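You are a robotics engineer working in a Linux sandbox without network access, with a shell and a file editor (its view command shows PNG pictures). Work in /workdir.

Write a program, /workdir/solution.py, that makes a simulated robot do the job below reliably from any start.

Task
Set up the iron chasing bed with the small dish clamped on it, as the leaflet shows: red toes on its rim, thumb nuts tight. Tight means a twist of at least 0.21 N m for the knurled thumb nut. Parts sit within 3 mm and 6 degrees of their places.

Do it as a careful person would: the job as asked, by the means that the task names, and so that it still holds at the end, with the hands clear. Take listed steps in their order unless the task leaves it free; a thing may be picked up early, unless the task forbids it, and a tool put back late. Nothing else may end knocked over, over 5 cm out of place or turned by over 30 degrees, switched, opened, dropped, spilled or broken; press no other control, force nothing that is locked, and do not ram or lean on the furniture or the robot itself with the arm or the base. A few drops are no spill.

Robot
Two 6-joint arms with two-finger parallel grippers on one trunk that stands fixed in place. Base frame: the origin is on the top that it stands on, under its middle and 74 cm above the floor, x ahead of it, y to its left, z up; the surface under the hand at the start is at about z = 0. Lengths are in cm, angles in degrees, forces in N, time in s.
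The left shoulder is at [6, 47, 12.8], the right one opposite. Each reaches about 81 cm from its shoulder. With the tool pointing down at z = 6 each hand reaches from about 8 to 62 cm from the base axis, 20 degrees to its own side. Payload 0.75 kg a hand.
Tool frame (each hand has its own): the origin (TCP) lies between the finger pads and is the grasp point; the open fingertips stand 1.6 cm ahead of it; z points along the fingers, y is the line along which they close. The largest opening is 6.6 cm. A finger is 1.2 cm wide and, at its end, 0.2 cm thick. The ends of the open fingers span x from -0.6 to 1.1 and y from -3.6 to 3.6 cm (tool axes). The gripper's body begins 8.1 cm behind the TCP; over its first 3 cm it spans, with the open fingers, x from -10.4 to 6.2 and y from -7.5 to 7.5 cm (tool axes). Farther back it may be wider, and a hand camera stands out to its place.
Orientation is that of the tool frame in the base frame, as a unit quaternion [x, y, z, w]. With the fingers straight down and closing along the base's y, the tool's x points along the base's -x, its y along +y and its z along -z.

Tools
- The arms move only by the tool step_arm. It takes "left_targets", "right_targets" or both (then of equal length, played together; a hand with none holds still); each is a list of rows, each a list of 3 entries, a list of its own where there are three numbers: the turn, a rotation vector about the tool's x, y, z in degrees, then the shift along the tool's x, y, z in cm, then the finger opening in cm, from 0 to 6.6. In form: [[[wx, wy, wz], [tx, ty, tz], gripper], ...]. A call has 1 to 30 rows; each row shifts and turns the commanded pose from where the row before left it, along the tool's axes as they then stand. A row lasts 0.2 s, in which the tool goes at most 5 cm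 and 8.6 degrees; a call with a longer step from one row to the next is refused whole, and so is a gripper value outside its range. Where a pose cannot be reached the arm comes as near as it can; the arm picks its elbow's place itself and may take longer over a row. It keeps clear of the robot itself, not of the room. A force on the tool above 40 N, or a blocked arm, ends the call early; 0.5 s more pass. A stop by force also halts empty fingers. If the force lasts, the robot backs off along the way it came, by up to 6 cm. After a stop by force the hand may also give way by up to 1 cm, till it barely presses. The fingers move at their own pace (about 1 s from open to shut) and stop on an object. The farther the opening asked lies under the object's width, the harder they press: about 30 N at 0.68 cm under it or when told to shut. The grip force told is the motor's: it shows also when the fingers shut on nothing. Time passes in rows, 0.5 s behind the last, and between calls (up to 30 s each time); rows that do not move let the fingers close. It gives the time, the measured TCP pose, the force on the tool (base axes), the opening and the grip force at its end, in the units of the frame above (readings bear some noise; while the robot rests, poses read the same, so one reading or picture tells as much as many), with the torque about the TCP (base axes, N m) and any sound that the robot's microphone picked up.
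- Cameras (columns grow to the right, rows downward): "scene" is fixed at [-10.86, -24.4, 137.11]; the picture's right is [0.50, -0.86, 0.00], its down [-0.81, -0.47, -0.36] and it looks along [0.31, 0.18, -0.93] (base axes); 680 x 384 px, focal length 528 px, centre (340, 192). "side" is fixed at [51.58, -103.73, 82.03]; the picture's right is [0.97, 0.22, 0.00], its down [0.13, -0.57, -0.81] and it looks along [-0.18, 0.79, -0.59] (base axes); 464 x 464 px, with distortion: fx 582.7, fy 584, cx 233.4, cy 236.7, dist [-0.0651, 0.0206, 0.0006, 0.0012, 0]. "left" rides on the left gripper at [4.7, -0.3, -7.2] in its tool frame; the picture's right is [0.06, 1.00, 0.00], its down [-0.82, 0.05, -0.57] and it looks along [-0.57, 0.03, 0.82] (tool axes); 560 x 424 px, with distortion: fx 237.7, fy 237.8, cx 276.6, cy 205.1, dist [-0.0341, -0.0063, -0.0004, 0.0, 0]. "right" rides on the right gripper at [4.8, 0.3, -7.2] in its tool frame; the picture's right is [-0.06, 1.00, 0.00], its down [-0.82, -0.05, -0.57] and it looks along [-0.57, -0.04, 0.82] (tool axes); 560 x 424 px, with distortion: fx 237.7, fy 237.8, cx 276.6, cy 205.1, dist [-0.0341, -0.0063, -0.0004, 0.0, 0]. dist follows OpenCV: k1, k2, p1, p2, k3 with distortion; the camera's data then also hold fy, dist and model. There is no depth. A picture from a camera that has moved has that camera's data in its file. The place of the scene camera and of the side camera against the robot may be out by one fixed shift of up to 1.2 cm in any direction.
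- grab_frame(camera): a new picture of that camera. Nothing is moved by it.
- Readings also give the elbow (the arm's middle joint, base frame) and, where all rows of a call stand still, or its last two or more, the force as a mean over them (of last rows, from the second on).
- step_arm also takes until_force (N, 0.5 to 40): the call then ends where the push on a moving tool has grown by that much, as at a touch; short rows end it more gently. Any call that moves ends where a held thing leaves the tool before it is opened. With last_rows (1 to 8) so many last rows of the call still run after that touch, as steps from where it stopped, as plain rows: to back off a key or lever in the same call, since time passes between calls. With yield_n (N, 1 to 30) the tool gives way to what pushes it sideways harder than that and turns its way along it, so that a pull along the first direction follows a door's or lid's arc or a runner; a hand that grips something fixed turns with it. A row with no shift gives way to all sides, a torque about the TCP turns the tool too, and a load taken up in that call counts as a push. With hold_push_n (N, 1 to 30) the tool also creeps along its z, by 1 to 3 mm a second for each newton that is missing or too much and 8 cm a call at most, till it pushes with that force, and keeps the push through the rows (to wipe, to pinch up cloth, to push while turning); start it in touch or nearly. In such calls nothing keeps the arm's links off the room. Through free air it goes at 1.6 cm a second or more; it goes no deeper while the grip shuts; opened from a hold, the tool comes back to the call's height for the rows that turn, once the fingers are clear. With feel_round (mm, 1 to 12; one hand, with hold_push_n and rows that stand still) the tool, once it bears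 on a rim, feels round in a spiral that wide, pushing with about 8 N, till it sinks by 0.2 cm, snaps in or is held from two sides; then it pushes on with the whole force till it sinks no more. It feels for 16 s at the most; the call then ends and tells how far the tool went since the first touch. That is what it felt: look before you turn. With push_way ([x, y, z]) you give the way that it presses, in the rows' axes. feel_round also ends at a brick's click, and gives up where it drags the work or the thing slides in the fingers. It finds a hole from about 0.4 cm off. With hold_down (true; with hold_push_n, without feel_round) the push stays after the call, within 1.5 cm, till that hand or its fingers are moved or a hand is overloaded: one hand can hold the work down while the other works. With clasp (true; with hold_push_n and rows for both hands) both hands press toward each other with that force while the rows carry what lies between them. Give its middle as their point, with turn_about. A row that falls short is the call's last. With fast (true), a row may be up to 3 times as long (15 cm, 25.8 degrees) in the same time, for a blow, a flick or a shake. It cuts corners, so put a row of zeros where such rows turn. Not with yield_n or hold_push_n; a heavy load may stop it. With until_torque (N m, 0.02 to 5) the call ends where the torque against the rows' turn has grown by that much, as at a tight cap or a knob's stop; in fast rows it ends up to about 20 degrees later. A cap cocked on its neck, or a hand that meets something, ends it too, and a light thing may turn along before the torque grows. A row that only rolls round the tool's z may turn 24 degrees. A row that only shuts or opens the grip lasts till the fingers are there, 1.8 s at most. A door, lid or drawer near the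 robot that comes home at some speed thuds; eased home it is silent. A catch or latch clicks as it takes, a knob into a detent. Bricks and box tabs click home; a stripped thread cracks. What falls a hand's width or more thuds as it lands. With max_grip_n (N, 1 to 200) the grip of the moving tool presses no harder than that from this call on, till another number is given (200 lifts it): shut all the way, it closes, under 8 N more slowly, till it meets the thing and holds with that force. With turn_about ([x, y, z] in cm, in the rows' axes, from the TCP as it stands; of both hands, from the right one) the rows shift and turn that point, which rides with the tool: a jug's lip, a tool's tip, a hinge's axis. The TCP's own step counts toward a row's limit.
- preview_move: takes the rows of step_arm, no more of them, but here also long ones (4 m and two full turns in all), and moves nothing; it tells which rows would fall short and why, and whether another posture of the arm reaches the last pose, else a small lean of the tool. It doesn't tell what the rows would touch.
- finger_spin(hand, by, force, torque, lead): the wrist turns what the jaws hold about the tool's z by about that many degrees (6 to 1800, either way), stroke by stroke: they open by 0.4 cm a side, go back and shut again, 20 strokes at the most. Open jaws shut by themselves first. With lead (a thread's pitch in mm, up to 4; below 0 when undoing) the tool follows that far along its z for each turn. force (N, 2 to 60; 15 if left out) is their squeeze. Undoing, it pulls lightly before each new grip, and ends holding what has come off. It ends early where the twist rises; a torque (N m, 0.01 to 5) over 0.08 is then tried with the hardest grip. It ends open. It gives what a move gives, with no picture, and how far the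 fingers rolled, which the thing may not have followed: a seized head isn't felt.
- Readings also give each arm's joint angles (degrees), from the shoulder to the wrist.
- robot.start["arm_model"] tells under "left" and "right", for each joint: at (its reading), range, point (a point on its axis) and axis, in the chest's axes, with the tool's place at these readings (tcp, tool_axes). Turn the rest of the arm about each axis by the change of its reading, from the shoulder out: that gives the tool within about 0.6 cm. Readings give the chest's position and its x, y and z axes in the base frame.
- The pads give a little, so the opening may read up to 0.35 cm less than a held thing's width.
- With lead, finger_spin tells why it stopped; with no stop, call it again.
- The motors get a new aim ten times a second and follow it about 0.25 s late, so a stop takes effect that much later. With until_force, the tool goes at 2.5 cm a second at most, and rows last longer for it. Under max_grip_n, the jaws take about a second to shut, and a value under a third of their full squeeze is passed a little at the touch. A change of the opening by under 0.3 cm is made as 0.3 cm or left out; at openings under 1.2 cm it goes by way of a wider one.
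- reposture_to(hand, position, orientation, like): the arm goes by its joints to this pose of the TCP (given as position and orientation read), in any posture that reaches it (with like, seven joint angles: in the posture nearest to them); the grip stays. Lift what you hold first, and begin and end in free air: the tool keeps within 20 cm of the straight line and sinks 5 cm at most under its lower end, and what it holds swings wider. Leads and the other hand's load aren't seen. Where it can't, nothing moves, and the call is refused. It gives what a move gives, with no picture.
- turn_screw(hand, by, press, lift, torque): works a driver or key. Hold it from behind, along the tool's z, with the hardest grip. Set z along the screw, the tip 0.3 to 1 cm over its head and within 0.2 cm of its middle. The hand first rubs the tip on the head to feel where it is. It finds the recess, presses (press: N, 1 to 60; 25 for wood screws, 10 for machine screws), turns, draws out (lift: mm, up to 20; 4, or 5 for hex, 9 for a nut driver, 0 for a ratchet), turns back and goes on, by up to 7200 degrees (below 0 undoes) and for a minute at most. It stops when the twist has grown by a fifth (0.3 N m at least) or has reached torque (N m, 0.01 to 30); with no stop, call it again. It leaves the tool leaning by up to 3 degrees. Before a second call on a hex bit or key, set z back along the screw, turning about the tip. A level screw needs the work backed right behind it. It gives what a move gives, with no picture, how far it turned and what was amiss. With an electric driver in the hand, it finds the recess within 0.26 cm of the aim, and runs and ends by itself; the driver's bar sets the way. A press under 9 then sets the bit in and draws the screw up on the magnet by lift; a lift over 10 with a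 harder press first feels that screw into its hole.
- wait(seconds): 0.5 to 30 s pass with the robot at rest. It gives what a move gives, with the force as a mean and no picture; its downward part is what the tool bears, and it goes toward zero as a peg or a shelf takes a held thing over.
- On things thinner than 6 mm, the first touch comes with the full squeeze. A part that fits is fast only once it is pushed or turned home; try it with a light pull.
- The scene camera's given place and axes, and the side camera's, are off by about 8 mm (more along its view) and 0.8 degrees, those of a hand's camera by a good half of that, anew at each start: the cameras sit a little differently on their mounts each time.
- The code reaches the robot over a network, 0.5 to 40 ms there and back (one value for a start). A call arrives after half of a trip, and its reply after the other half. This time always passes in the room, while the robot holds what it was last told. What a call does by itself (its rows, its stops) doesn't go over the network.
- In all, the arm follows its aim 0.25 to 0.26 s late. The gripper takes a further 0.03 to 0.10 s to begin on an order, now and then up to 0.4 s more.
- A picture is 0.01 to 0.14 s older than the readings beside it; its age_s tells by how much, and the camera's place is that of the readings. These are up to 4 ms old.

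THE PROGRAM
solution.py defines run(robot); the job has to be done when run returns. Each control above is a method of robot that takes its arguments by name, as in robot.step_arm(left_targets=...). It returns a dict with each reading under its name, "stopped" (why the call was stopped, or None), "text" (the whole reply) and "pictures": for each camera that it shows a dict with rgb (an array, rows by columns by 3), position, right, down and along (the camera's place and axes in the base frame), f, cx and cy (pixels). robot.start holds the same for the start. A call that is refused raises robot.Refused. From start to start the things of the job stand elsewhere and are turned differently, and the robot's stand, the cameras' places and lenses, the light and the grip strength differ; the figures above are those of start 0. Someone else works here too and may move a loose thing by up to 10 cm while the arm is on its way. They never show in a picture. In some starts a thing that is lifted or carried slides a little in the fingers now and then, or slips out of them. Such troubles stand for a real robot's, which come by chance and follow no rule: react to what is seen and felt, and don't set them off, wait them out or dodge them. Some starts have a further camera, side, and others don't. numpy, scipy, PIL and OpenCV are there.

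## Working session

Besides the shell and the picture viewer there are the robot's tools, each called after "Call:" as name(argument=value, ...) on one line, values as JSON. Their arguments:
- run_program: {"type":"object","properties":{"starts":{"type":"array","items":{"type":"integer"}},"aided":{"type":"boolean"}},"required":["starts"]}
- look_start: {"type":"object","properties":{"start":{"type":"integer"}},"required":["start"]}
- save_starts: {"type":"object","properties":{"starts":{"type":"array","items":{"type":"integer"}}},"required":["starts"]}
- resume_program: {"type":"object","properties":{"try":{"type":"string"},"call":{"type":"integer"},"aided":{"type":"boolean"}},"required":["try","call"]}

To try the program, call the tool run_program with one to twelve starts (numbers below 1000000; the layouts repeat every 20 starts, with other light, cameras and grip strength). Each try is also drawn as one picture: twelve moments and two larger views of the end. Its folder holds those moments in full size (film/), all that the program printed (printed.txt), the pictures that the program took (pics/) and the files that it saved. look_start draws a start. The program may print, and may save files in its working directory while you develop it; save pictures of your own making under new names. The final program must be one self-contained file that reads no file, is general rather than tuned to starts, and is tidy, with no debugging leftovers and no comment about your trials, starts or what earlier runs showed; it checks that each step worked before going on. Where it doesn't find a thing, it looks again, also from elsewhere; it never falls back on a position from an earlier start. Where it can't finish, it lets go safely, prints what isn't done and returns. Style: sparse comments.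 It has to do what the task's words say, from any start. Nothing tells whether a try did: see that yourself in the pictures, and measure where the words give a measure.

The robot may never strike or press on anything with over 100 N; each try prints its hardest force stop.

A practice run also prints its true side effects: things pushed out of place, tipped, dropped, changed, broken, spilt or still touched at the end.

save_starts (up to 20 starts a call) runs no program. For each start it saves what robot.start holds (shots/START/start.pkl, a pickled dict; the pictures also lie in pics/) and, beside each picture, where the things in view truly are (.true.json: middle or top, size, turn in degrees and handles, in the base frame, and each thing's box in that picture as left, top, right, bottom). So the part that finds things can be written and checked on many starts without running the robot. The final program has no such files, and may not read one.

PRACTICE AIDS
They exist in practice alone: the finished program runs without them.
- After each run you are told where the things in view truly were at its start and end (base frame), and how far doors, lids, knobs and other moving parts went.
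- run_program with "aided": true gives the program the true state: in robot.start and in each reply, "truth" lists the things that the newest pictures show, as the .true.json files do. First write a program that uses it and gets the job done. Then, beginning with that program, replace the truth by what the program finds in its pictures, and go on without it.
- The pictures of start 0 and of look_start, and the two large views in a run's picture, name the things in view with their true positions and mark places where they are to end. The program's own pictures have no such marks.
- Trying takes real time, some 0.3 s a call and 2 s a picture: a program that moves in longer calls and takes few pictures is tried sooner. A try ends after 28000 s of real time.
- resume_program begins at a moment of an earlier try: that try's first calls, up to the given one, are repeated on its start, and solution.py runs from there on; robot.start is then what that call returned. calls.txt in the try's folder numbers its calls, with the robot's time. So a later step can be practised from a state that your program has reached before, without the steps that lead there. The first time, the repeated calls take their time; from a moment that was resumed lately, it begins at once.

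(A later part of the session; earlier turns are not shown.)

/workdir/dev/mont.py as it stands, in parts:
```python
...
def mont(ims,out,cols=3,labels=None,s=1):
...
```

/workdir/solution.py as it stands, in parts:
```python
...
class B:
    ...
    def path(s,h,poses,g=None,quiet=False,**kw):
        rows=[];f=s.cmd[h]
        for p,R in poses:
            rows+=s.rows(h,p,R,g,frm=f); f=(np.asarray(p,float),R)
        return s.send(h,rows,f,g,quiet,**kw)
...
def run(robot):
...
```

```bash
cd /workdir; ls -la . dev runs; cat dev/lib1.py; cat dev/vis0.py; cat dev/mont.py
```

```text
.:
total 36
drwxr-xr-x  7 agent agent 4096 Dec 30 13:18 .
drwxr-xr-x 22 root  root  4096 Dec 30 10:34 ..
drwxr-xr-x  2 agent agent 4096 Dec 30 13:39 dev
drwxr-xr-x  2 agent agent 4096 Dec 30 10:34 pics
drwxr-xr-x  8 agent agent 4096 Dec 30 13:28 runs
drwxr-xr-x 22 agent agent 4096 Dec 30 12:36 shots
-rw-r--r--  1 agent agent 5818 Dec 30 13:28 solution.py
drwxr-xr-x  3 agent agent 4096 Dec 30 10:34 start0

dev:
total 28
drwxr-xr-x 2 agent agent 4096 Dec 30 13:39 .
drwxr-xr-x 7 agent agent 4096 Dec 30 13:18 ..
-rw-r--r-- 1 agent agent 1755 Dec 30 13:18 lib0.py
-rw-r--r-- 1 agent agent 3875 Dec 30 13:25 lib1.py
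-rw-r--r-- 1 agent agent  622 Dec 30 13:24 mont.py
-rw-r--r-- 1 agent agent 4704 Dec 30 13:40 vis0.py

runs:
total 32
drwxr-xr-x 8 agent agent 4096 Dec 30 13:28 .
drwxr-xr-x 7 agent agent 4096 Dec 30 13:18 ..
drwxr-xr-x 4 agent agent 4096 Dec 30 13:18 002_start0
drwxr-xr-x 4 agent agent 4096 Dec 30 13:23 003_start16
drwxr-xr-x 4 agent agent 4096 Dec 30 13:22 003_start4
drwxr-xr-x 4 agent agent 4096 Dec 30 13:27 004_start0
drwxr-xr-x 4 agent agent 4096 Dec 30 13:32 005_start2
drwxr-xr-x 4 agent agent 4096 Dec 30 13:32 005_start4
import numpy as np, cv2, pickle
from scipy.spatial.transform import Rotation as Rot
np.set_printoptions(precision=2,suppress=True,linewidth=170)
DOWN = np.array([[-1.,0,0],[0,1,0],[0,0,-1]])
def rotm(v): return cv2.Rodrigues(np.radians(np.asarray(v,float)))[0]
def rotv(R): return Rot.from_matrix(R).as_rotvec(degrees=True)
def Rz(d): return rotm([0,0,d])
def Ry(d): return rotm([0,d,0])
def Rx(d): return rotm([d,0,0])
J6=[0,1,3,4,5,6]
class Kin:
    def __init__(s,start,h):
        m=start['arm_model'][h]; C=np.array(start['chest axes']).T; c=np.array(start['chest position'])
        s.at=np.array(m['at'])[J6]; s.rng=np.array(m['range'])[J6]
        s.P=np.array(m['point'])[J6]+[0,0,12.8]; A=np.array(m['axis'])[J6]; s.A=A/np.linalg.norm(A,axis=1)[:,None]
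        s.t=np.array(m['tcp'])+[0,0,12.8]; U,_,V=np.linalg.svd(np.array(m['tool_axes']).T); s.R=U@V
    def fk(s,q,jac=False):
        R=np.eye(3);t=np.zeros(3);ax=[];pt=[]
        for i in range(6):
            ax.append(R@s.A[i]);pt.append(R@s.P[i]+t)
            Ri=rotm(s.A[i]*(q[i]-s.at[i])); t=t+R@(s.P[i]-Ri@s.P[i]);R=R@Ri
        p=R@s.t+t
        if not jac: return p,R@s.R
        ax=np.array(ax);pt=np.array(pt)
        return p,R@s.R,np.vstack([np.radians(np.cross(ax,p-pt)).T,ax.T])
    def ik(s,p,R,q):
        q=np.array(q,float)
        for _ in range(60):
            a,A,J=s.fk(q,True); e=np.r_[p-a,rotv(R@A.T)]
            if np.abs(e).max()<1e-3: break
            d=np.linalg.solve(J.T@J+1e-4*np.eye(6),J.T@e); d*=min(1,15/np.abs(d).max())
            q=np.clip(q+d,s.rng[:,0],s.rng[:,1]); q[2]=max(q[2],14)
        return q,np.abs(e).max()<0.02
class B:
    def __init__(s,robot):
        s.r=robot; s.last=robot.start; s.cmd={}; s.g={}; s.kin={}; s.log=[]
        for h in('left','right'):
            s.cmd[h]=s.pose(h); s.g[h]=min(6.6,s.last[h+'_opening']); s.kin[h]=Kin(robot.start,h)
    def q(s,h): return np.array(s.last[h+'_joint angles'])[J6]
    def pose(s,h):
        return np.array(s.last[h+'_position'],float),Rot.from_quat(s.last[h+'_orientation']).as_matrix()
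    def rows(s,h,p,R,g=None,step=4.,turn=8.,n=None,frm=None):
        p0,R0=frm or s.cmd[h]; g=s.g[h] if g is None else g
        rv=rotv(R0.T@R); d=np.asarray(p,float)-p0
        n=n or int(max(1,np.ceil(np.linalg.norm(d)/step),np.ceil(np.linalg.norm(rv)/turn)))
        out=[];Rc=R0
        for i in range(n):
            out.append([list(map(float,rv/n)),list(map(float,Rc.T@d/n)),float(g)])
            Rc=Rc@rotm(rv/n)
        return out
    def path(s,h,poses,g=None,quiet=False,**kw):
        rows=[];f=s.cmd[h]
        for p,R in poses:
            rows+=s.rows(h,p,R,g,frm=f); f=(np.asarray(p,float),R)
        return s.send(h,rows,f,g,quiet,**kw)
    def go(s,h,p,R,g=None,step=4.,turn=8.,n=None,quiet=False,**kw):
        p=np.asarray(p,float)
        qc,ok=s.kin[h].ik(p,R,s.q(h))
        if not ok: print(h,'UNREACHABLE',p); return None
        return s.send(h,s.rows(h,p,R,g,step,turn,n),(p,R),g,quiet,**kw)
    def send(s,h,rows,end,g,quiet,**kw):
        p,R=end
        for i in range(0,len(rows),30):
            s.last=s.r.step_arm(**{h+'_targets':rows[i:i+30]},**kw)
            if s.last['stopped']: break
        s.cmd[h]=(p,R)
        if s.last['stopped']: s.cmd[h]=s.pose(h)
        if g is not None: s.g[h]=g
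        q,Q=s.pose(h); qc,ok=s.kin[h].ik(p,R,s.q(h))
        extra=[l for l in s.last['text'].split('\n') if not l.startswith(('left_','right_','clock','chest','left joints','right joints'))]
        if not quiet: print(h,'go',p,'err',q-p,'rot',rotv(Q@R.T),'dq',s.q(h)-qc,'F',s.last[h+'_force'],'op',s.last[h+'_opening'],extra or '')
        return s.last
    def pic(s,c,tag=''):
        r=s.r.grab_frame(camera=c)
        s.log.append((tag,c,dict(s.last),r['pictures'][c],r.get('truth')))
        return r['pictures'][c]
    def save(s): pickle.dump(s.log,open('log.pkl','wb'))
import numpy as np, cv2, pickle, sys
sys.path.insert(0,'/workdir/dev')
from lib1 import *
from mont import mont
def ortho(R):
    U,_,V=np.linalg.svd(R); return U@V
class Cam:
    def __init__(s,pic):
        s.f=np.array([pic['f'],pic.get('fy',pic['f'])]); s.c=np.array([pic['cx'],pic['cy']]); s.d=np.array(pic.get('dist',np.zeros(5)))
        s.R=ortho(np.array([pic['right'],pic['down'],pic['along']]).T); s.t=np.array(pic['position'],float)
        s.rgb=pic['rgb']; s.img=cv2.GaussianBlur(s.rgb.astype(np.float32),(0,0),0.6)
    def px(s,X):
        z=np.maximum(X[...,2:],0.05); a=X[...,:2]/z; x,y=a[...,0],a[...,1]; r2=np.minimum(x*x+y*y,3.); k1,k2,p1,p2,k3=s.d
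        k=1+r2*(k1+r2*(k2+r2*k3))
        return np.stack([x*k+2*p1*x*y+p2*(r2+2*x*x),y*k+p1*(r2+2*y*y)+2*p2*x*y],-1)*s.f+s.c
    def proj(s,P,R=None,t=None):
        return s.px((np.asarray(P,float)-(s.t if t is None else t))@(s.R if R is None else R))
    def ray(s,uv):
        K=np.array([[s.f[0],0,s.c[0]],[0,s.f[1],s.c[1]],[0,0,1]])
        a=cv2.undistortPointsIter(np.asarray(uv,float).reshape(-1,1,2),K,s.d,None,None,(3,30,1e-9)).reshape(-1,2)
        return np.c_[a,np.ones(len(a))]
    def hit(s,uv,z):
        d=s.ray(uv)@s.R.T; return s.t+d*((z-s.t[2])/d[:,2])[:,None]
def sample(img,uv):
    return cv2.remap(img,uv[...,0].astype(np.float32),uv[...,1].astype(np.float32),cv2.INTER_LINEAR,borderMode=cv2.BORDER_REPLICATE)
def draw(cam,uv,col=(255,0,0),im=None,s=2):
    if im is None: im=cv2.resize(cam.rgb,None,fx=s,fy=s,interpolation=cv2.INTER_CUBIC)
    for u,v in np.reshape(uv,(-1,2)):
        if abs(u)<5000 and abs(v)<5000: cv2.circle(im,(int(round((u+.5)*s-.5)),int(round((v+.5)*s-.5))),1 if s>2 else 0,col,-1)
    return im
def scan(img,uv,n,reach,w=None,half=1):
    """profiles along normals -> offset of strongest edge, strength. w: channel weights (signed) or None"""
    k=np.arange(-reach-1,reach+1.01,0.5); tg=np.c_[-n[:,1],n[:,0]]
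    prof=sum(sample(img,uv[:,None]+n[:,None]*k[None,:,None]+tg[:,None]*j) for j in range(-half,half+1))/(2*half+1)
    g=(prof[:,2:]-prof[:,:-2])
    if g.ndim==2: g=g[...,None]
    e=np.linalg.norm(g,axis=2) if w is None else np.maximum((g*np.reshape(w,(-1,1,g.shape[2]))).sum(2),0)
    kk=k[1:-1]; i=np.argmax(e[:,1:-1]*np.exp(-0.5*(kk[1:-1]/(reach*1.0+.5))**2),1)+1; a=np.arange(len(uv))
    for _ in range(2):
        i=np.clip(i+(e[a,np.minimum(i+1,len(kk)-1)]>e[a,i]).astype(int)-(e[a,i-1]>e[a,i]).astype(int),1,len(kk)-2)
    l,c,r=e[a,i-1],e[a,i],e[a,i+1]
    ok=(c>=l)&(c>=r)&(c>0)
    d=kk[i]+0.25*(l-r)/np.minimum(l-2*c+r,-1e-6)
    return np.where(ok,d,0),c*ok
MOUNT={'left':(rotm([-28.033,-26.422,83.618]),np.array([4.745,-0.292,-7.173])),'right':(rotm([-26.808,-28.532,90.252]),np.array([4.751,0.284,-7.141]))}
from scipy.optimize import least_squares
JAW=np.array([[0.834,0.032,1.647],[-0.165,0.,1.573],[1.764,2.333,-3.352],[-2.572,0.669,-4.852]])
def jaw_pts(g,G=JAW):
    A,B,C,D=G; t=np.linspace(.04,.9,22)[:,None]; u=np.linspace(.25,.75,5)[:,None]
    P=np.vstack([A+(C-A)*t,B+(D-B)*t,A+(B-A)*u,A+(B-A)*u]); T=np.vstack([np.tile(A-C,(22,1)),np.tile(D-B,(22,1)),np.tile(B-A,(10,1))])
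    P=P+[0,g/2,0]; T=T/np.linalg.norm(T,axis=1)[:,None]
    return np.vstack([P,P*[1,-1,1]]),np.vstack([T,-T*[1,-1,1]])
def mpose(h,x): return rotm(x[3:6])@MOUNT[h][0],MOUNT[h][1]+x[:3]
def normals(c,P,T,R=None,t=None):
    uv=c.proj(P,R,t); d=c.proj(P+T*.01,R,t)-uv; d/=np.linalg.norm(d,axis=1)[:,None]+1e-12; return uv,np.c_[-d[:,1],d[:,0]]
def fit_mount(h,views):
    x=np.zeros(6); lg=[np.log(c.img+25) for c,g in views]
    for reach in(24,16,8,4,2,2):
        ms=[]
        for (c,g),im in zip(views,lg):
            P,T=jaw_pts(g); uv,n=normals(c,P,T,*mpose(h,x)); o,w=scan(im,uv,n,reach,np.ones(3)/3)
            ms.append((c,P,uv+n*o[:,None],n,np.clip(w/.15,0,1)*(uv[:,0]>3)*(uv[:,0]<556)))
        f=lambda x:np.concatenate([((c.proj(P,*mpose(h,x))-m)*n).sum(1)*w for c,P,m,n,w in ms]+[x[3:]*1])
        x=least_squares(f,x,loss='cauchy',f_scale=reach/5).x
    return x
def jaw_mask(c,g,R,t,pad=3):
    m=np.zeros(c.rgb.shape[:2],np.uint8); A,B,C,D=JAW+[0,g/2,0]
    for s in(1,-1):
        a,b,cc,d=c.proj(np.array([A,B,C,D])*[1,s,1],R,t)
        cv2.fillPoly(m,[np.int32([a,b,d,[d[0],430],[280+s*400,430],[280+s*400,cc[1]-12],cc+[0,-3]])],1)
    return cv2.dilate(m,np.ones((2*pad+1,)*2,np.uint8))
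def circle(c,r,n=48,R=np.eye(3)):
    a=np.arange(n)*2*np.pi/n; u=np.c_[np.cos(a),np.sin(a),0*a]; t=np.c_[-np.sin(a),np.cos(a),0*a]
    return np.asarray(c)+r*u@R.T,t@R.T,u@R.T
def inside(c,uv):
    H,W=c.mask.shape; ok=(uv[:,0]>3)&(uv[:,0]<W-4)&(uv[:,1]>3)&(uv[:,1]<H-4)
    i=np.clip(np.round(uv).astype(int),0,[W-1,H-1]); return ok&(c.mask[i[:,1],i[:,0]]==0)
import sys,pickle,numpy as np,cv2
def mont(ims,out,cols=3,labels=None,s=1):
    h,w=max(i.shape[0] for i in ims),max(i.shape[1] for i in ims)
    rows=(len(ims)+cols-1)//cols
    W=np.zeros((rows*h,cols*w,3),np.uint8)
    for j,i in enumerate(ims):
        i=np.ascontiguousarray(i).copy()
        if i.ndim==2: i=np.dstack([i]*3)
        if labels: cv2.putText(i,str(labels[j]),(4,14),0,0.5,(0,255,255),1)
        W[(j//cols)*h:(j//cols)*h+i.shape[0],(j%cols)*w:(j%cols)*w+i.shape[1]]=i
    if s!=1: W=cv2.resize(W,None,fx=s,fy=s,interpolation=cv2.INTER_CUBIC if s>1 else cv2.INTER_AREA)
    cv2.imwrite(out,W[...,::-1])
```

```bash
cd /workdir; cat /tmp/t5.py; echo ------; cat /tmp/t6.py; echo ------; cat /tmp/t8.py; echo -----; cat solution.py | tail -80
```

```text
import sys; sys.path.insert(0,'/workdir/dev')
from vis0 import *
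np.set_printoptions(precision=2)
OUT={}
for run in('005_start2','005_start4'):
  L=pickle.load(open(f'/workdir/runs/{run}/log.pkl','rb'))
  bed=[t for t in L[0][4] if 'bed' in t['name']][0]; C=np.r_[bed['centre'][:2],2.6]
  for h in('left','right'):
    ls=[l for l in L if l[1]==h and l[0]=='bed']; cams=[Cam(l[3]) for l in ls]
    x=fit_mount(h,[(c,6.6) for c in cams[::3]]); Rm,tm=mpose(h,x)
    out=[];Y=[]
    for l,c in zip(ls,cams):
        c.mask=jaw_mask(c,6.6,Rm,tm)
        Rt=c.R@MOUNT[h][0].T; pt=np.array(l[2][h+'_position'])
        lg=np.log(c.img+10); y=np.zeros(6)
        def pose(y):
            R=rotm(y[3:])@Rt; return R@Rm,pt+y[:3]+R@tm
        ch=cv2.GaussianBlur(lg[...,0]-lg[...,2],(0,0),2)
        P,T,U=circle(C,12.2,120); uv,n=normals(c,P,T,*pose(y))
        sh=np.mgrid[-50:51:2,-50:51:2].reshape(2,-1).T
        a=uv[None]+sh[:,None]; ok=inside(c,a.reshape(-1,2)).reshape(len(sh),-1)
        sc=(np.clip(sample(ch,a+4*n)-sample(ch,a-4*n),-.2,.25)*ok).sum(1); s0=sh[sc.argmax()]
        m=uv+s0; y=least_squares(lambda y:np.r_[(c.proj(P,*pose(y))-m).ravel()*.1,y[:3]*2,y[3:]*.3],y).x
        for reach in(10,6,4,2,2):
            R,t=pose(y)
            uv,n=normals(c,P,T,R,t)
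            o,w=scan(lg[...,0]-lg[...,2],uv,n,reach,[1.])
            w=np.clip(w/.05,0,1)*inside(c,uv)*inside(c,uv+n*o[:,None])*(((t-P)*U).sum(1)<(0 if reach<5 else 5))
            if reach<5:
                o2,w2=scan(lg,uv,n,reach,-np.ones(3)/3); k=((t-P)*U).sum(1)/(t[2]-2.6)>.25
                o=np.where(k,o2,o); w=np.where(k,np.clip(w2/.1,0,1)*inside(c,uv),w)
            m=uv+n*o[:,None]
            f=lambda y:np.r_[((c.proj(P,*pose(y))-m)*n).sum(1)*w,y[:3]*.3,y[3:]*.1]
            r=least_squares(f,y,loss='cauchy',f_scale=reach/4); y=r.x
        out.append((l,y,pose(y),c)); Y.append(y)
    print(run,h,np.mean(Y,0),np.std(Y,0),np.abs(Y).max(0))
    OUT[run,h]=(x,out,C,bed['yaw'])
pickle.dump(OUT,open('/tmp/rim.pkl','wb'))
# side "tomography" through the vertical plane of each pin pair
ims=[]
for key in(('005_start4','left'),('005_start2','left')):
  x,out,C,yaw=OUT[key]
  for k in range(3):
    a=np.radians(yaw+90+120*k); r,z=np.meshgrid(np.arange(-1,13,.025),np.arange(9.5,1,-.025))
    P=np.dstack([C[0]+r*np.cos(a),C[1]+r*np.sin(a),z]); acc=0;n=0
    for l,y,(R,t),c in out:
        d=t-(C+9*np.array([np.cos(a),np.sin(a),0])); 
        if abs(d@[-np.sin(a),np.cos(a),0])/np.linalg.norm(d)<.3: continue
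        uv=c.proj(P,R,t); ok=inside(c,uv.reshape(-1,2)).reshape(r.shape)[...,None]
        acc=acc+sample(c.img,uv)*ok;n=n+ok
    im=(acc/np.maximum(n,1)).astype(np.uint8).copy()
    for rr in range(0,13): cv2.line(im,((rr+1)*40,0),((rr+1)*40,8),(255,0,0)); cv2.putText(im,str(rr),((rr+1)*40-4,22),0,.4,(255,0,0))
    for zz in range(2,10): cv2.line(im,(0,int((9.5-zz)*40)),(8,int((9.5-zz)*40)),(255,0,0));cv2.putText(im,str(zz),(10,int((9.5-zz)*40)+4),0,.4,(255,0,0))
    ims.append(im)
mont(ims,'/tmp/m.png',cols=3)
------
import sys; sys.path.insert(0,'/workdir/dev')
from vis0 import *
np.set_printoptions(precision=2,linewidth=200)
OUT=pickle.load(open('/tmp/rim.pkl','rb'))
# per-view 6-dof fit with pins, shared geometry
def model(g,C,yaw,eye):
    zt=2.6; hs,hg,hc,rs,rg,rc,R1,R2,rts,rtg=g; Ps,Ts,K=[],[],[]
    P,T,U=circle(C,12.2,120); d=((eye-P)*U).sum(1)/(eye[2]-zt)
    k=np.where(d<0,0,np.where(d>.25,1,-1)); Ps+=[P];Ts+=[T];K+=[k]
    P,T,U=circle(C+[0,0,hc],rc,16); Ps+=[P];Ts+=[T];K+=[np.where(((eye-P)*U).sum(1)<0,2,-1)]
    for j in range(3):
        a=np.radians(yaw+90+120*j); u=np.array([np.cos(a),np.sin(a),0])
        for rad,h,r,rt in((R1,hs,rs,rts),(R2,hg,rg,rtg)):
            b=C+rad*u; e=eye-b; s=np.array([-e[1],e[0],0]); s/=np.linalg.norm(s)
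            ok=np.hypot(*e[:2])/e[2]>.15
            for sg in(1,-1):
                z=np.linspace(1.2,h-.3,6); Ps+=[b+sg*r*s+np.outer(z,[0,0,1])]; Ts+=[np.tile([0,0,1.],(6,1))]; K+=[np.full(6,3 if ok else -1)]
            P,T,U=circle(b+[0,0,h],rt,10); Ps+=[P];Ts+=[T];K+=[np.where(U@e/np.hypot(*e[:2])<-.3,2,-1)]
    return np.vstack(Ps),np.vstack(Ts),np.concatenate(K)
def measure(c,g,C,yaw,R,t,reach):
    P,T,K=model(g,C,yaw,t); uv,n=normals(c,P,T,R,t); lg=np.log(c.img+10)
    o=np.zeros(len(P));w=o.copy()
    for k,W,sc in((0,[1,0,-1],.05),(1,[-1/3]*3,.1),(2,[-1/3]*3,.1),(3,None,.15)):
        m=K==k
        if m.any(): o[m],ww=scan(lg,uv[m],n[m],reach if k<3 else min(reach,2),W); w[m]=np.clip(ww/sc-.2,0,1)
    w*=inside(c,uv); return uv+n*o[:,None],n,w,K,t.copy()
g=np.array([5.9,5.0,1.0,.3,.28,.4,8.5,11,.25,.2])
V=[]
for (run,h),(x,out,C,yaw) in OUT.items():
    Rm,tm=mpose(h,x)
    for l,y,_,c in out:
        V.append(dict(run=run,h=h,Rm=Rm,tm=tm,Rt=c.R@MOUNT[h][0].T,pt=np.array(l[2][h+'_position']),y=y.copy(),c=c,C=C,yaw=yaw,l=l))
def pose(v,y):
    R=rotm(y[3:])@v['Rt']; return R@v['Rm'],v['pt']+y[:3]+R@v['tm']
def res(v,y,g):
    m,n,w,K,eye=v['m']; return ((v['c'].proj(model(g,v['C'],v['yaw'],eye)[0],*pose(v,y))-m)*n).sum(1)*w
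def rotz(v,y,a):
    R=Rz(a); return np.r_[R@(v['pt']+y[:3]-v['C'])+v['C']-v['pt'],rotv(R@rotm(y[3:]))]
for v in V:
    best=None
    for a in np.arange(-3,3.1,.75):
        y=rotz(v,v['y'],a)
        for reach in(3,2):
            v['m']=measure(v['c'],g,v['C'],v['yaw'],*pose(v,y),reach)
            r0=res(v,y,g);J=np.stack([(res(v,y+np.eye(6)[k]*1e-3,g)-r0)/1e-3 for k in range(6)],1);d=np.zeros(6)
            for _ in range(5):
                w=1/(1+((r0+J@d)/.5)**2); d=-np.linalg.solve(J.T@(J*w[:,None])+np.eye(6)*.05,J.T@(r0*w))
            y=y+d
        sc=(v['m'][2]*np.exp(-(res(v,y,g)/.5)**2)).sum()
        if best is None or sc>best[0]: best=(sc,y)
    v['y']=best[1]
for it in range(4):
    H=np.zeros((10,10));b=np.zeros(10)
    for v in V:
        y=v['y']; v['m']=measure(v['c'],g,v['C'],v['yaw'],*pose(v,y),2); r0=res(v,y,g)
        J=np.stack([(res(v,y+np.eye(6)[k]*1e-3,g)-r0)/1e-3 for k in range(6)],1);G=np.stack([(res(v,y,g+np.eye(10)[k]*1e-3)-r0)/1e-3 for k in range(10)],1)
        w=1/(1+(r0/.4)**2); A=np.linalg.inv(J.T@(J*w[:,None])+np.eye(6)*.02); B=J.T@(G*w[:,None]); c=J.T@(r0*w)
        H+=G.T@(G*w[:,None])-B.T@A@B; b+=G.T@(r0*w)-B.T@A@c; v['s']=(A,B,c); v['rms']=np.median(np.abs(r0[v['m'][2]>0]))
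    dg=-np.linalg.solve(H,b); g=g+dg; print(np.round(g,3))
    for v in V: A,B,c=v['s']; v['y']=v['y']-A@(c+B@dg); v['cov']=A*.3**2
for v in V: print(v['run'],v['h'],v['y'],np.sqrt(np.diag(v['cov'])),round(v['rms'],2))
pickle.dump(V,open('/tmp/V.pkl','wb'))
ims=[]
for v in V[0:9:4]+V[42:51:4]:
    m,n,w,K,eye=v['m']; ims.append(draw(v['c'],v['c'].proj(model(g,v['C'],v['yaw'],eye)[0],*pose(v,v['y']))[K>=0],(0,255,0),s=3)[:800,400:1250])
mont(ims,'/tmp/m.png',cols=2,s=.8)
------
import sys; sys.path.insert(0,'/workdir/dev')
from vis0 import *
np.set_printoptions(precision=2,linewidth=200)
V=pickle.load(open('/tmp/V.pkl','rb'))
def frames(K,q):
    R=np.eye(3);t=np.zeros(3);ax=[];pt=[]
    for i in range(6):
        ax.append(R@K.A[i]);pt.append(R@K.P[i]+t)
        Ri=rotm(K.A[i]*(q[i]-K.at[i])); t=t+R@(K.P[i]-Ri@K.P[i]);R=R@Ri
    return np.array(ax),np.array(pt),R@K.t+t,R@K.R
def torque(K,q,com):
    ax,pt,p,R=frames(K,q)
    ms=[(1,.8,(pt[1]+pt[2])/2),(2,.7,(pt[2]+pt[4])/2),(5,.9,p+R@com)]
    return np.array([sum(m*ax[i]@np.cross(c-pt[i],[0,0,-1]) for j,m,c in ms if j>=i) for i in range(6)])*.0981
for run,s in(('005_start2',2),('005_start4',4)):
    S=pickle.load(open(f'/workdir/shots/{s}/start.pkl','rb'))
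    h='left'; K=Kin(S,h); vs=[v for v in V if v['run']==run and v['h']==h]
    D=[]
    for v in vs:
        q,ok=K.ik(v['pt'],v['Rt'],np.array(v['l'][2][h+'_joint angles'])[J6]); D.append((q,v['pt']+v['y'][:3],rotm(v['y'][3:])@v['Rt']))
    def res(x,use):
        z=np.zeros(33); z[use]=x; out=[]
        for q,p,R in D:
            tau=torque(K,q,np.array([-1.+z[30],z[31],-11]))
            a,A=K.fk(q+z[:6]+z[6:12]*tau+z[12:18]*np.tanh(tau/(.02*np.exp(z[32]))))
            a=a+A@z[18:21];A=A@rotm(z[21:24]); B=rotm(z[27:30]); a=B@(a-vs[0]['C'])+vs[0]['C']+z[24:27];A=B@A
            out.append(np.r_[(a-p)*10,rotv(A@R.T)*4])
        return np.r_[np.ravel(out),x*.1]
    b=[*range(6),18,19,20,21,22,24,25,26]
    for name,use in(('off+world',[*range(6),24,25,26]),('off+tool+world',b),('+wrot',b+[27,28]),('+comp',b+[7,8,9,10]),('+comp+wrot',b+[7,8,9,10,27,28]),('+comp+wrot+bl',b+[7,8,9,10,27,28,15,16,30,31])):
        use=list(use); r=least_squares(res,np.zeros(len(use)),args=(use,),loss='soft_l1'); e=r.fun[:-len(use)].reshape(-1,6)
        print(run,name,'pos mm',e[:,:3].std(0),'deg',e[:,3:].std(0)/4); print('    ',dict(zip(use,np.round(r.x,2).tolist())))

    for (q,p,R),ee in zip(D,e): print(q,torque(K,q,np.array([-1,0,-11])),ee/[1,1,1,4,4,4])
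-----
        for h in('left','right'):
            s.cmd[h]=s.pose(h); s.g[h]=min(6.6,s.last[h+'_opening']); s.kin[h]=Kin(robot.start,h)
    def q(s,h): return np.array(s.last[h+'_joint angles'])[J6]
    def pose(s,h):
        return np.array(s.last[h+'_position'],float),Rot.from_quat(s.last[h+'_orientation']).as_matrix()
    def rows(s,h,p,R,g=None,step=4.,turn=8.,n=None,frm=None):
        p0,R0=frm or s.cmd[h]; g=s.g[h] if g is None else g
        rv=rotv(R0.T@R); d=np.asarray(p,float)-p0
        n=n or int(max(1,np.ceil(np.linalg.norm(d)/step),np.ceil(np.linalg.norm(rv)/turn)))
        out=[];Rc=R0
        for i in range(n):
            out.append([list(map(float,rv/n)),list(map(float,Rc.T@d/n)),float(g)])
            Rc=Rc@rotm(rv/n)
        return out
    def path(s,h,poses,g=None,quiet=False,**kw):
        rows=[];f=s.cmd[h]
        for p,R in poses:
            rows+=s.rows(h,p,R,g,frm=f); f=(np.asarray(p,float),R)
        return s.send(h,rows,f,g,quiet,**kw)
    def go(s,h,p,R,g=None,step=4.,turn=8.,n=None,quiet=False,**kw):
        p=np.asarray(p,float)
        qc,ok=s.kin[h].ik(p,R,s.q(h))
        if not ok: print(h,'UNREACHABLE',p); return None
        return s.send(h,s.rows(h,p,R,g,step,turn,n),(p,R),g,quiet,**kw)
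    def send(s,h,rows,end,g,quiet,**kw):
        p,R=end
        for i in range(0,len(rows),30):
            s.last=s.r.step_arm(**{h+'_targets':rows[i:i+30]},**kw)
            if s.last['stopped']: break
        s.cmd[h]=(p,R)
        if s.last['stopped']: s.cmd[h]=s.pose(h)
        if g is not None: s.g[h]=g
        q,Q=s.pose(h); qc,ok=s.kin[h].ik(p,R,s.q(h))
        extra=[l for l in s.last['text'].split('\n') if not l.startswith(('left_','right_','clock','chest','left joints','right joints'))]
        if not quiet: print(h,'go',p,'err',q-p,'rot',rotv(Q@R.T),'dq',s.q(h)-qc,'F',s.last[h+'_force'],'op',s.last[h+'_opening'],extra or '')
        return s.last
    def pic(s,c,tag=''):
        r=s.r.grab_frame(camera=c)
        s.log.append((tag,c,dict(s.last),r['pictures'][c],r.get('truth')))
        return r['pictures'][c]
    def save(s): pickle.dump(s.log,open('log.pkl','wb'))
CAM=np.array([4.7,0,-7.2])
def run(robot):
    b=B(robot)
    b.go('left',[28,35,26],DOWN); b.go('right',[28,-35,26],DOWN)
    b.pic('scene','scene'); T=b.log[-1][4]
    bed=np.array([t for t in T if 'bed' in t['name']][0]['centre']); bed[2]=3
    rng=np.random.default_rng(1)
    for h,sg,N in(('left',1,26),('right',-1,12)):
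        S=np.array([6,47*sg]); az=np.degrees(np.arctan2(*(bed[:2]-S)[::-1]))
        n=0
        b.go(h,[28,20*sg,24],Rz(az)@DOWN)
        for tries in range(2000):
            R=Rz(az)@Ry(rng.uniform(-30,12))@Rx(rng.uniform(-20,20))@Rz(rng.uniform(-100,100))@DOWN
            a=R@np.array([-0.33,0,0.94]); p=bed+np.r_[rng.uniform(-3,3,2),0]-a*rng.uniform(17,32)-R@CAM
            q,ok=b.kin[h].ik(p,R,b.q(h))
            if not ok or p[2]<12.5 or q[2]<30 or q[4]<25 or q[1]<-20 or p[0]>46: continue
            p0,R0=b.cmd[h]; rv=rotv(R0.T@R)
            if not all(b.kin[h].ik(p0+(p-p0)*t,R0@rotm(rv*t),q)[1] for t in(.25,.5,.75)): continue
            b.go(h,p,R); b.pic(h,'bed'); n+=1
            if n in(3,9) and h=='left':
                for d in(2,-2):
                    b.path(h,[b.kin[h].fk(q+d*1.5),(p,R)]); b.pic(h,'bed')
            if n>=N: break
        b.go(h,[28,20*sg,24],Rz(az)@DOWN)
        for t in T:
            c=np.array(t['centre'])
            if not any(k in t['name'] for k in(('pillar','dish') if h=='left' else ('stake','ring','finger','nut'))): continue
            az=np.degrees(np.arctan2(*(c[:2]-S)[::-1]))
            R0=Rz(az)@DOWN
            if b.go(h,c+[0,0,11],R0) is None: continue
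            b.go(h,c+[0,0,5],R0); b.pic(h,t['name'])
            if np.linalg.norm(c[:2]-S)>24:
                R=Rz(az)@Ry(-30)@DOWN
                b.go(h,c+[0,0,1]-R[:,2]*4,R); b.pic(h,t['name'])
                R=Rz(az+70)@Ry(-15)@DOWN
                if b.go(h,c+[0,0,1]-R[:,2]*4,R): b.pic(h,t['name'])
            b.go(h,c+[0,0,11],R0)
        b.go(h,[28,35*sg,26],DOWN)
    b.save()
```

View /workdir/start0/pics/000_scene.png

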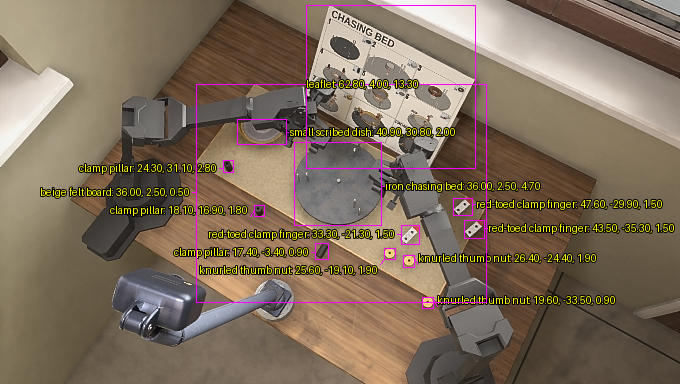

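```bash
cd /workdir; mkdir -p dev/old; cp /tmp/t5.py /tmp/t6.py /tmp/t7.py /tmp/t8.py dev/old/; cp solution.py dev/old/collect5.py
cat > /tmp/a.py <<'E'
import sys; sys.path.insert(0,'/workdir/dev')
from vis0 import *
import json,glob,collections
ims=[];lab=[]
for run in('005_start2','005_start4'):
    L=pickle.load(open(f'/workdir/runs/{run}/log.pkl','rb'))
    for i,l in enumerate(L):
        if l[0] not in('bed','scene'): ims.append(l[3]['rgb'][:300,100:460]); lab.append(f'{run[-1]}:{i} {l[0][-12:]}')
print(len(ims))
mont(ims[:20],'/tmp/m.png',cols=5,labels=lab[:20])
mont(ims[-24:-4],'/tmp/m2.png',cols=5,labels=lab[-24:-4])
names=collections.Counter()
for s in range(20):
    seen={}
    for f in glob.glob(f'/workdir/shots/{s}/pics/*.true.json'):
        j=json.load(open(f))
        for t in (j if isinstance(j,list) else j.get('things',j)):
            seen[(t['name'],tuple(t.get('centre',t.get('middle',[]))))]=t
    for k,t in seen.items():
        names[k[0]]+=1
        if 'nut' in k[0] and abs(t.get('tilt',0))>25: print(s,t)
print(names)
E
python3 /tmp/a.py
```

```text
66
2 {'name': 'knurled thumb nut', 'centre': [18.1, -36.9, 1.3], 'size': [2.8, 2.8, 1.7], 'yaw': 179.0, 'tilt': 90, 'foot_top_z': [-0.5, 3.1]}
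4 {'name': 'knurled thumb nut', 'centre': [17.1, -20.7, 0.9], 'size': [2.8, 2.8, 1.7], 'yaw': -108.0, 'tilt': 180, 'foot_top_z': [0.0, 1.7]}
5 {'name': 'knurled thumb nut', 'centre': [11.9, 2.5, 0.9], 'size': [2.8, 2.8, 1.7], 'yaw': 168.0, 'tilt': 180, 'foot_top_z': [0.0, 1.7]}
12 {'name': 'knurled thumb nut', 'centre': [27.8, -29.8, 0.9], 'size': [2.8, 2.8, 1.7], 'yaw': 69.0, 'tilt': 180, 'foot_top_z': [0.0, 1.7], 'box': [-63, 71, -59, 82]}
16 {'name': 'knurled thumb nut', 'centre': [19.3, 4.8, 1.3], 'size': [2.8, 2.8, 1.7], 'yaw': 73.0, 'tilt': 90, 'foot_top_z': [-0.5, 3.1]}
Counter({'clamp pillar': 60, 'red-toed clamp finger': 60, 'knurled thumb nut': 60, 'iron chasing bed': 20, 'round steel stake': 20, 'wooden backing ring': 20, 'small scribed dish': 20, 'beige felt board': 20, 'leaflet': 20})
```

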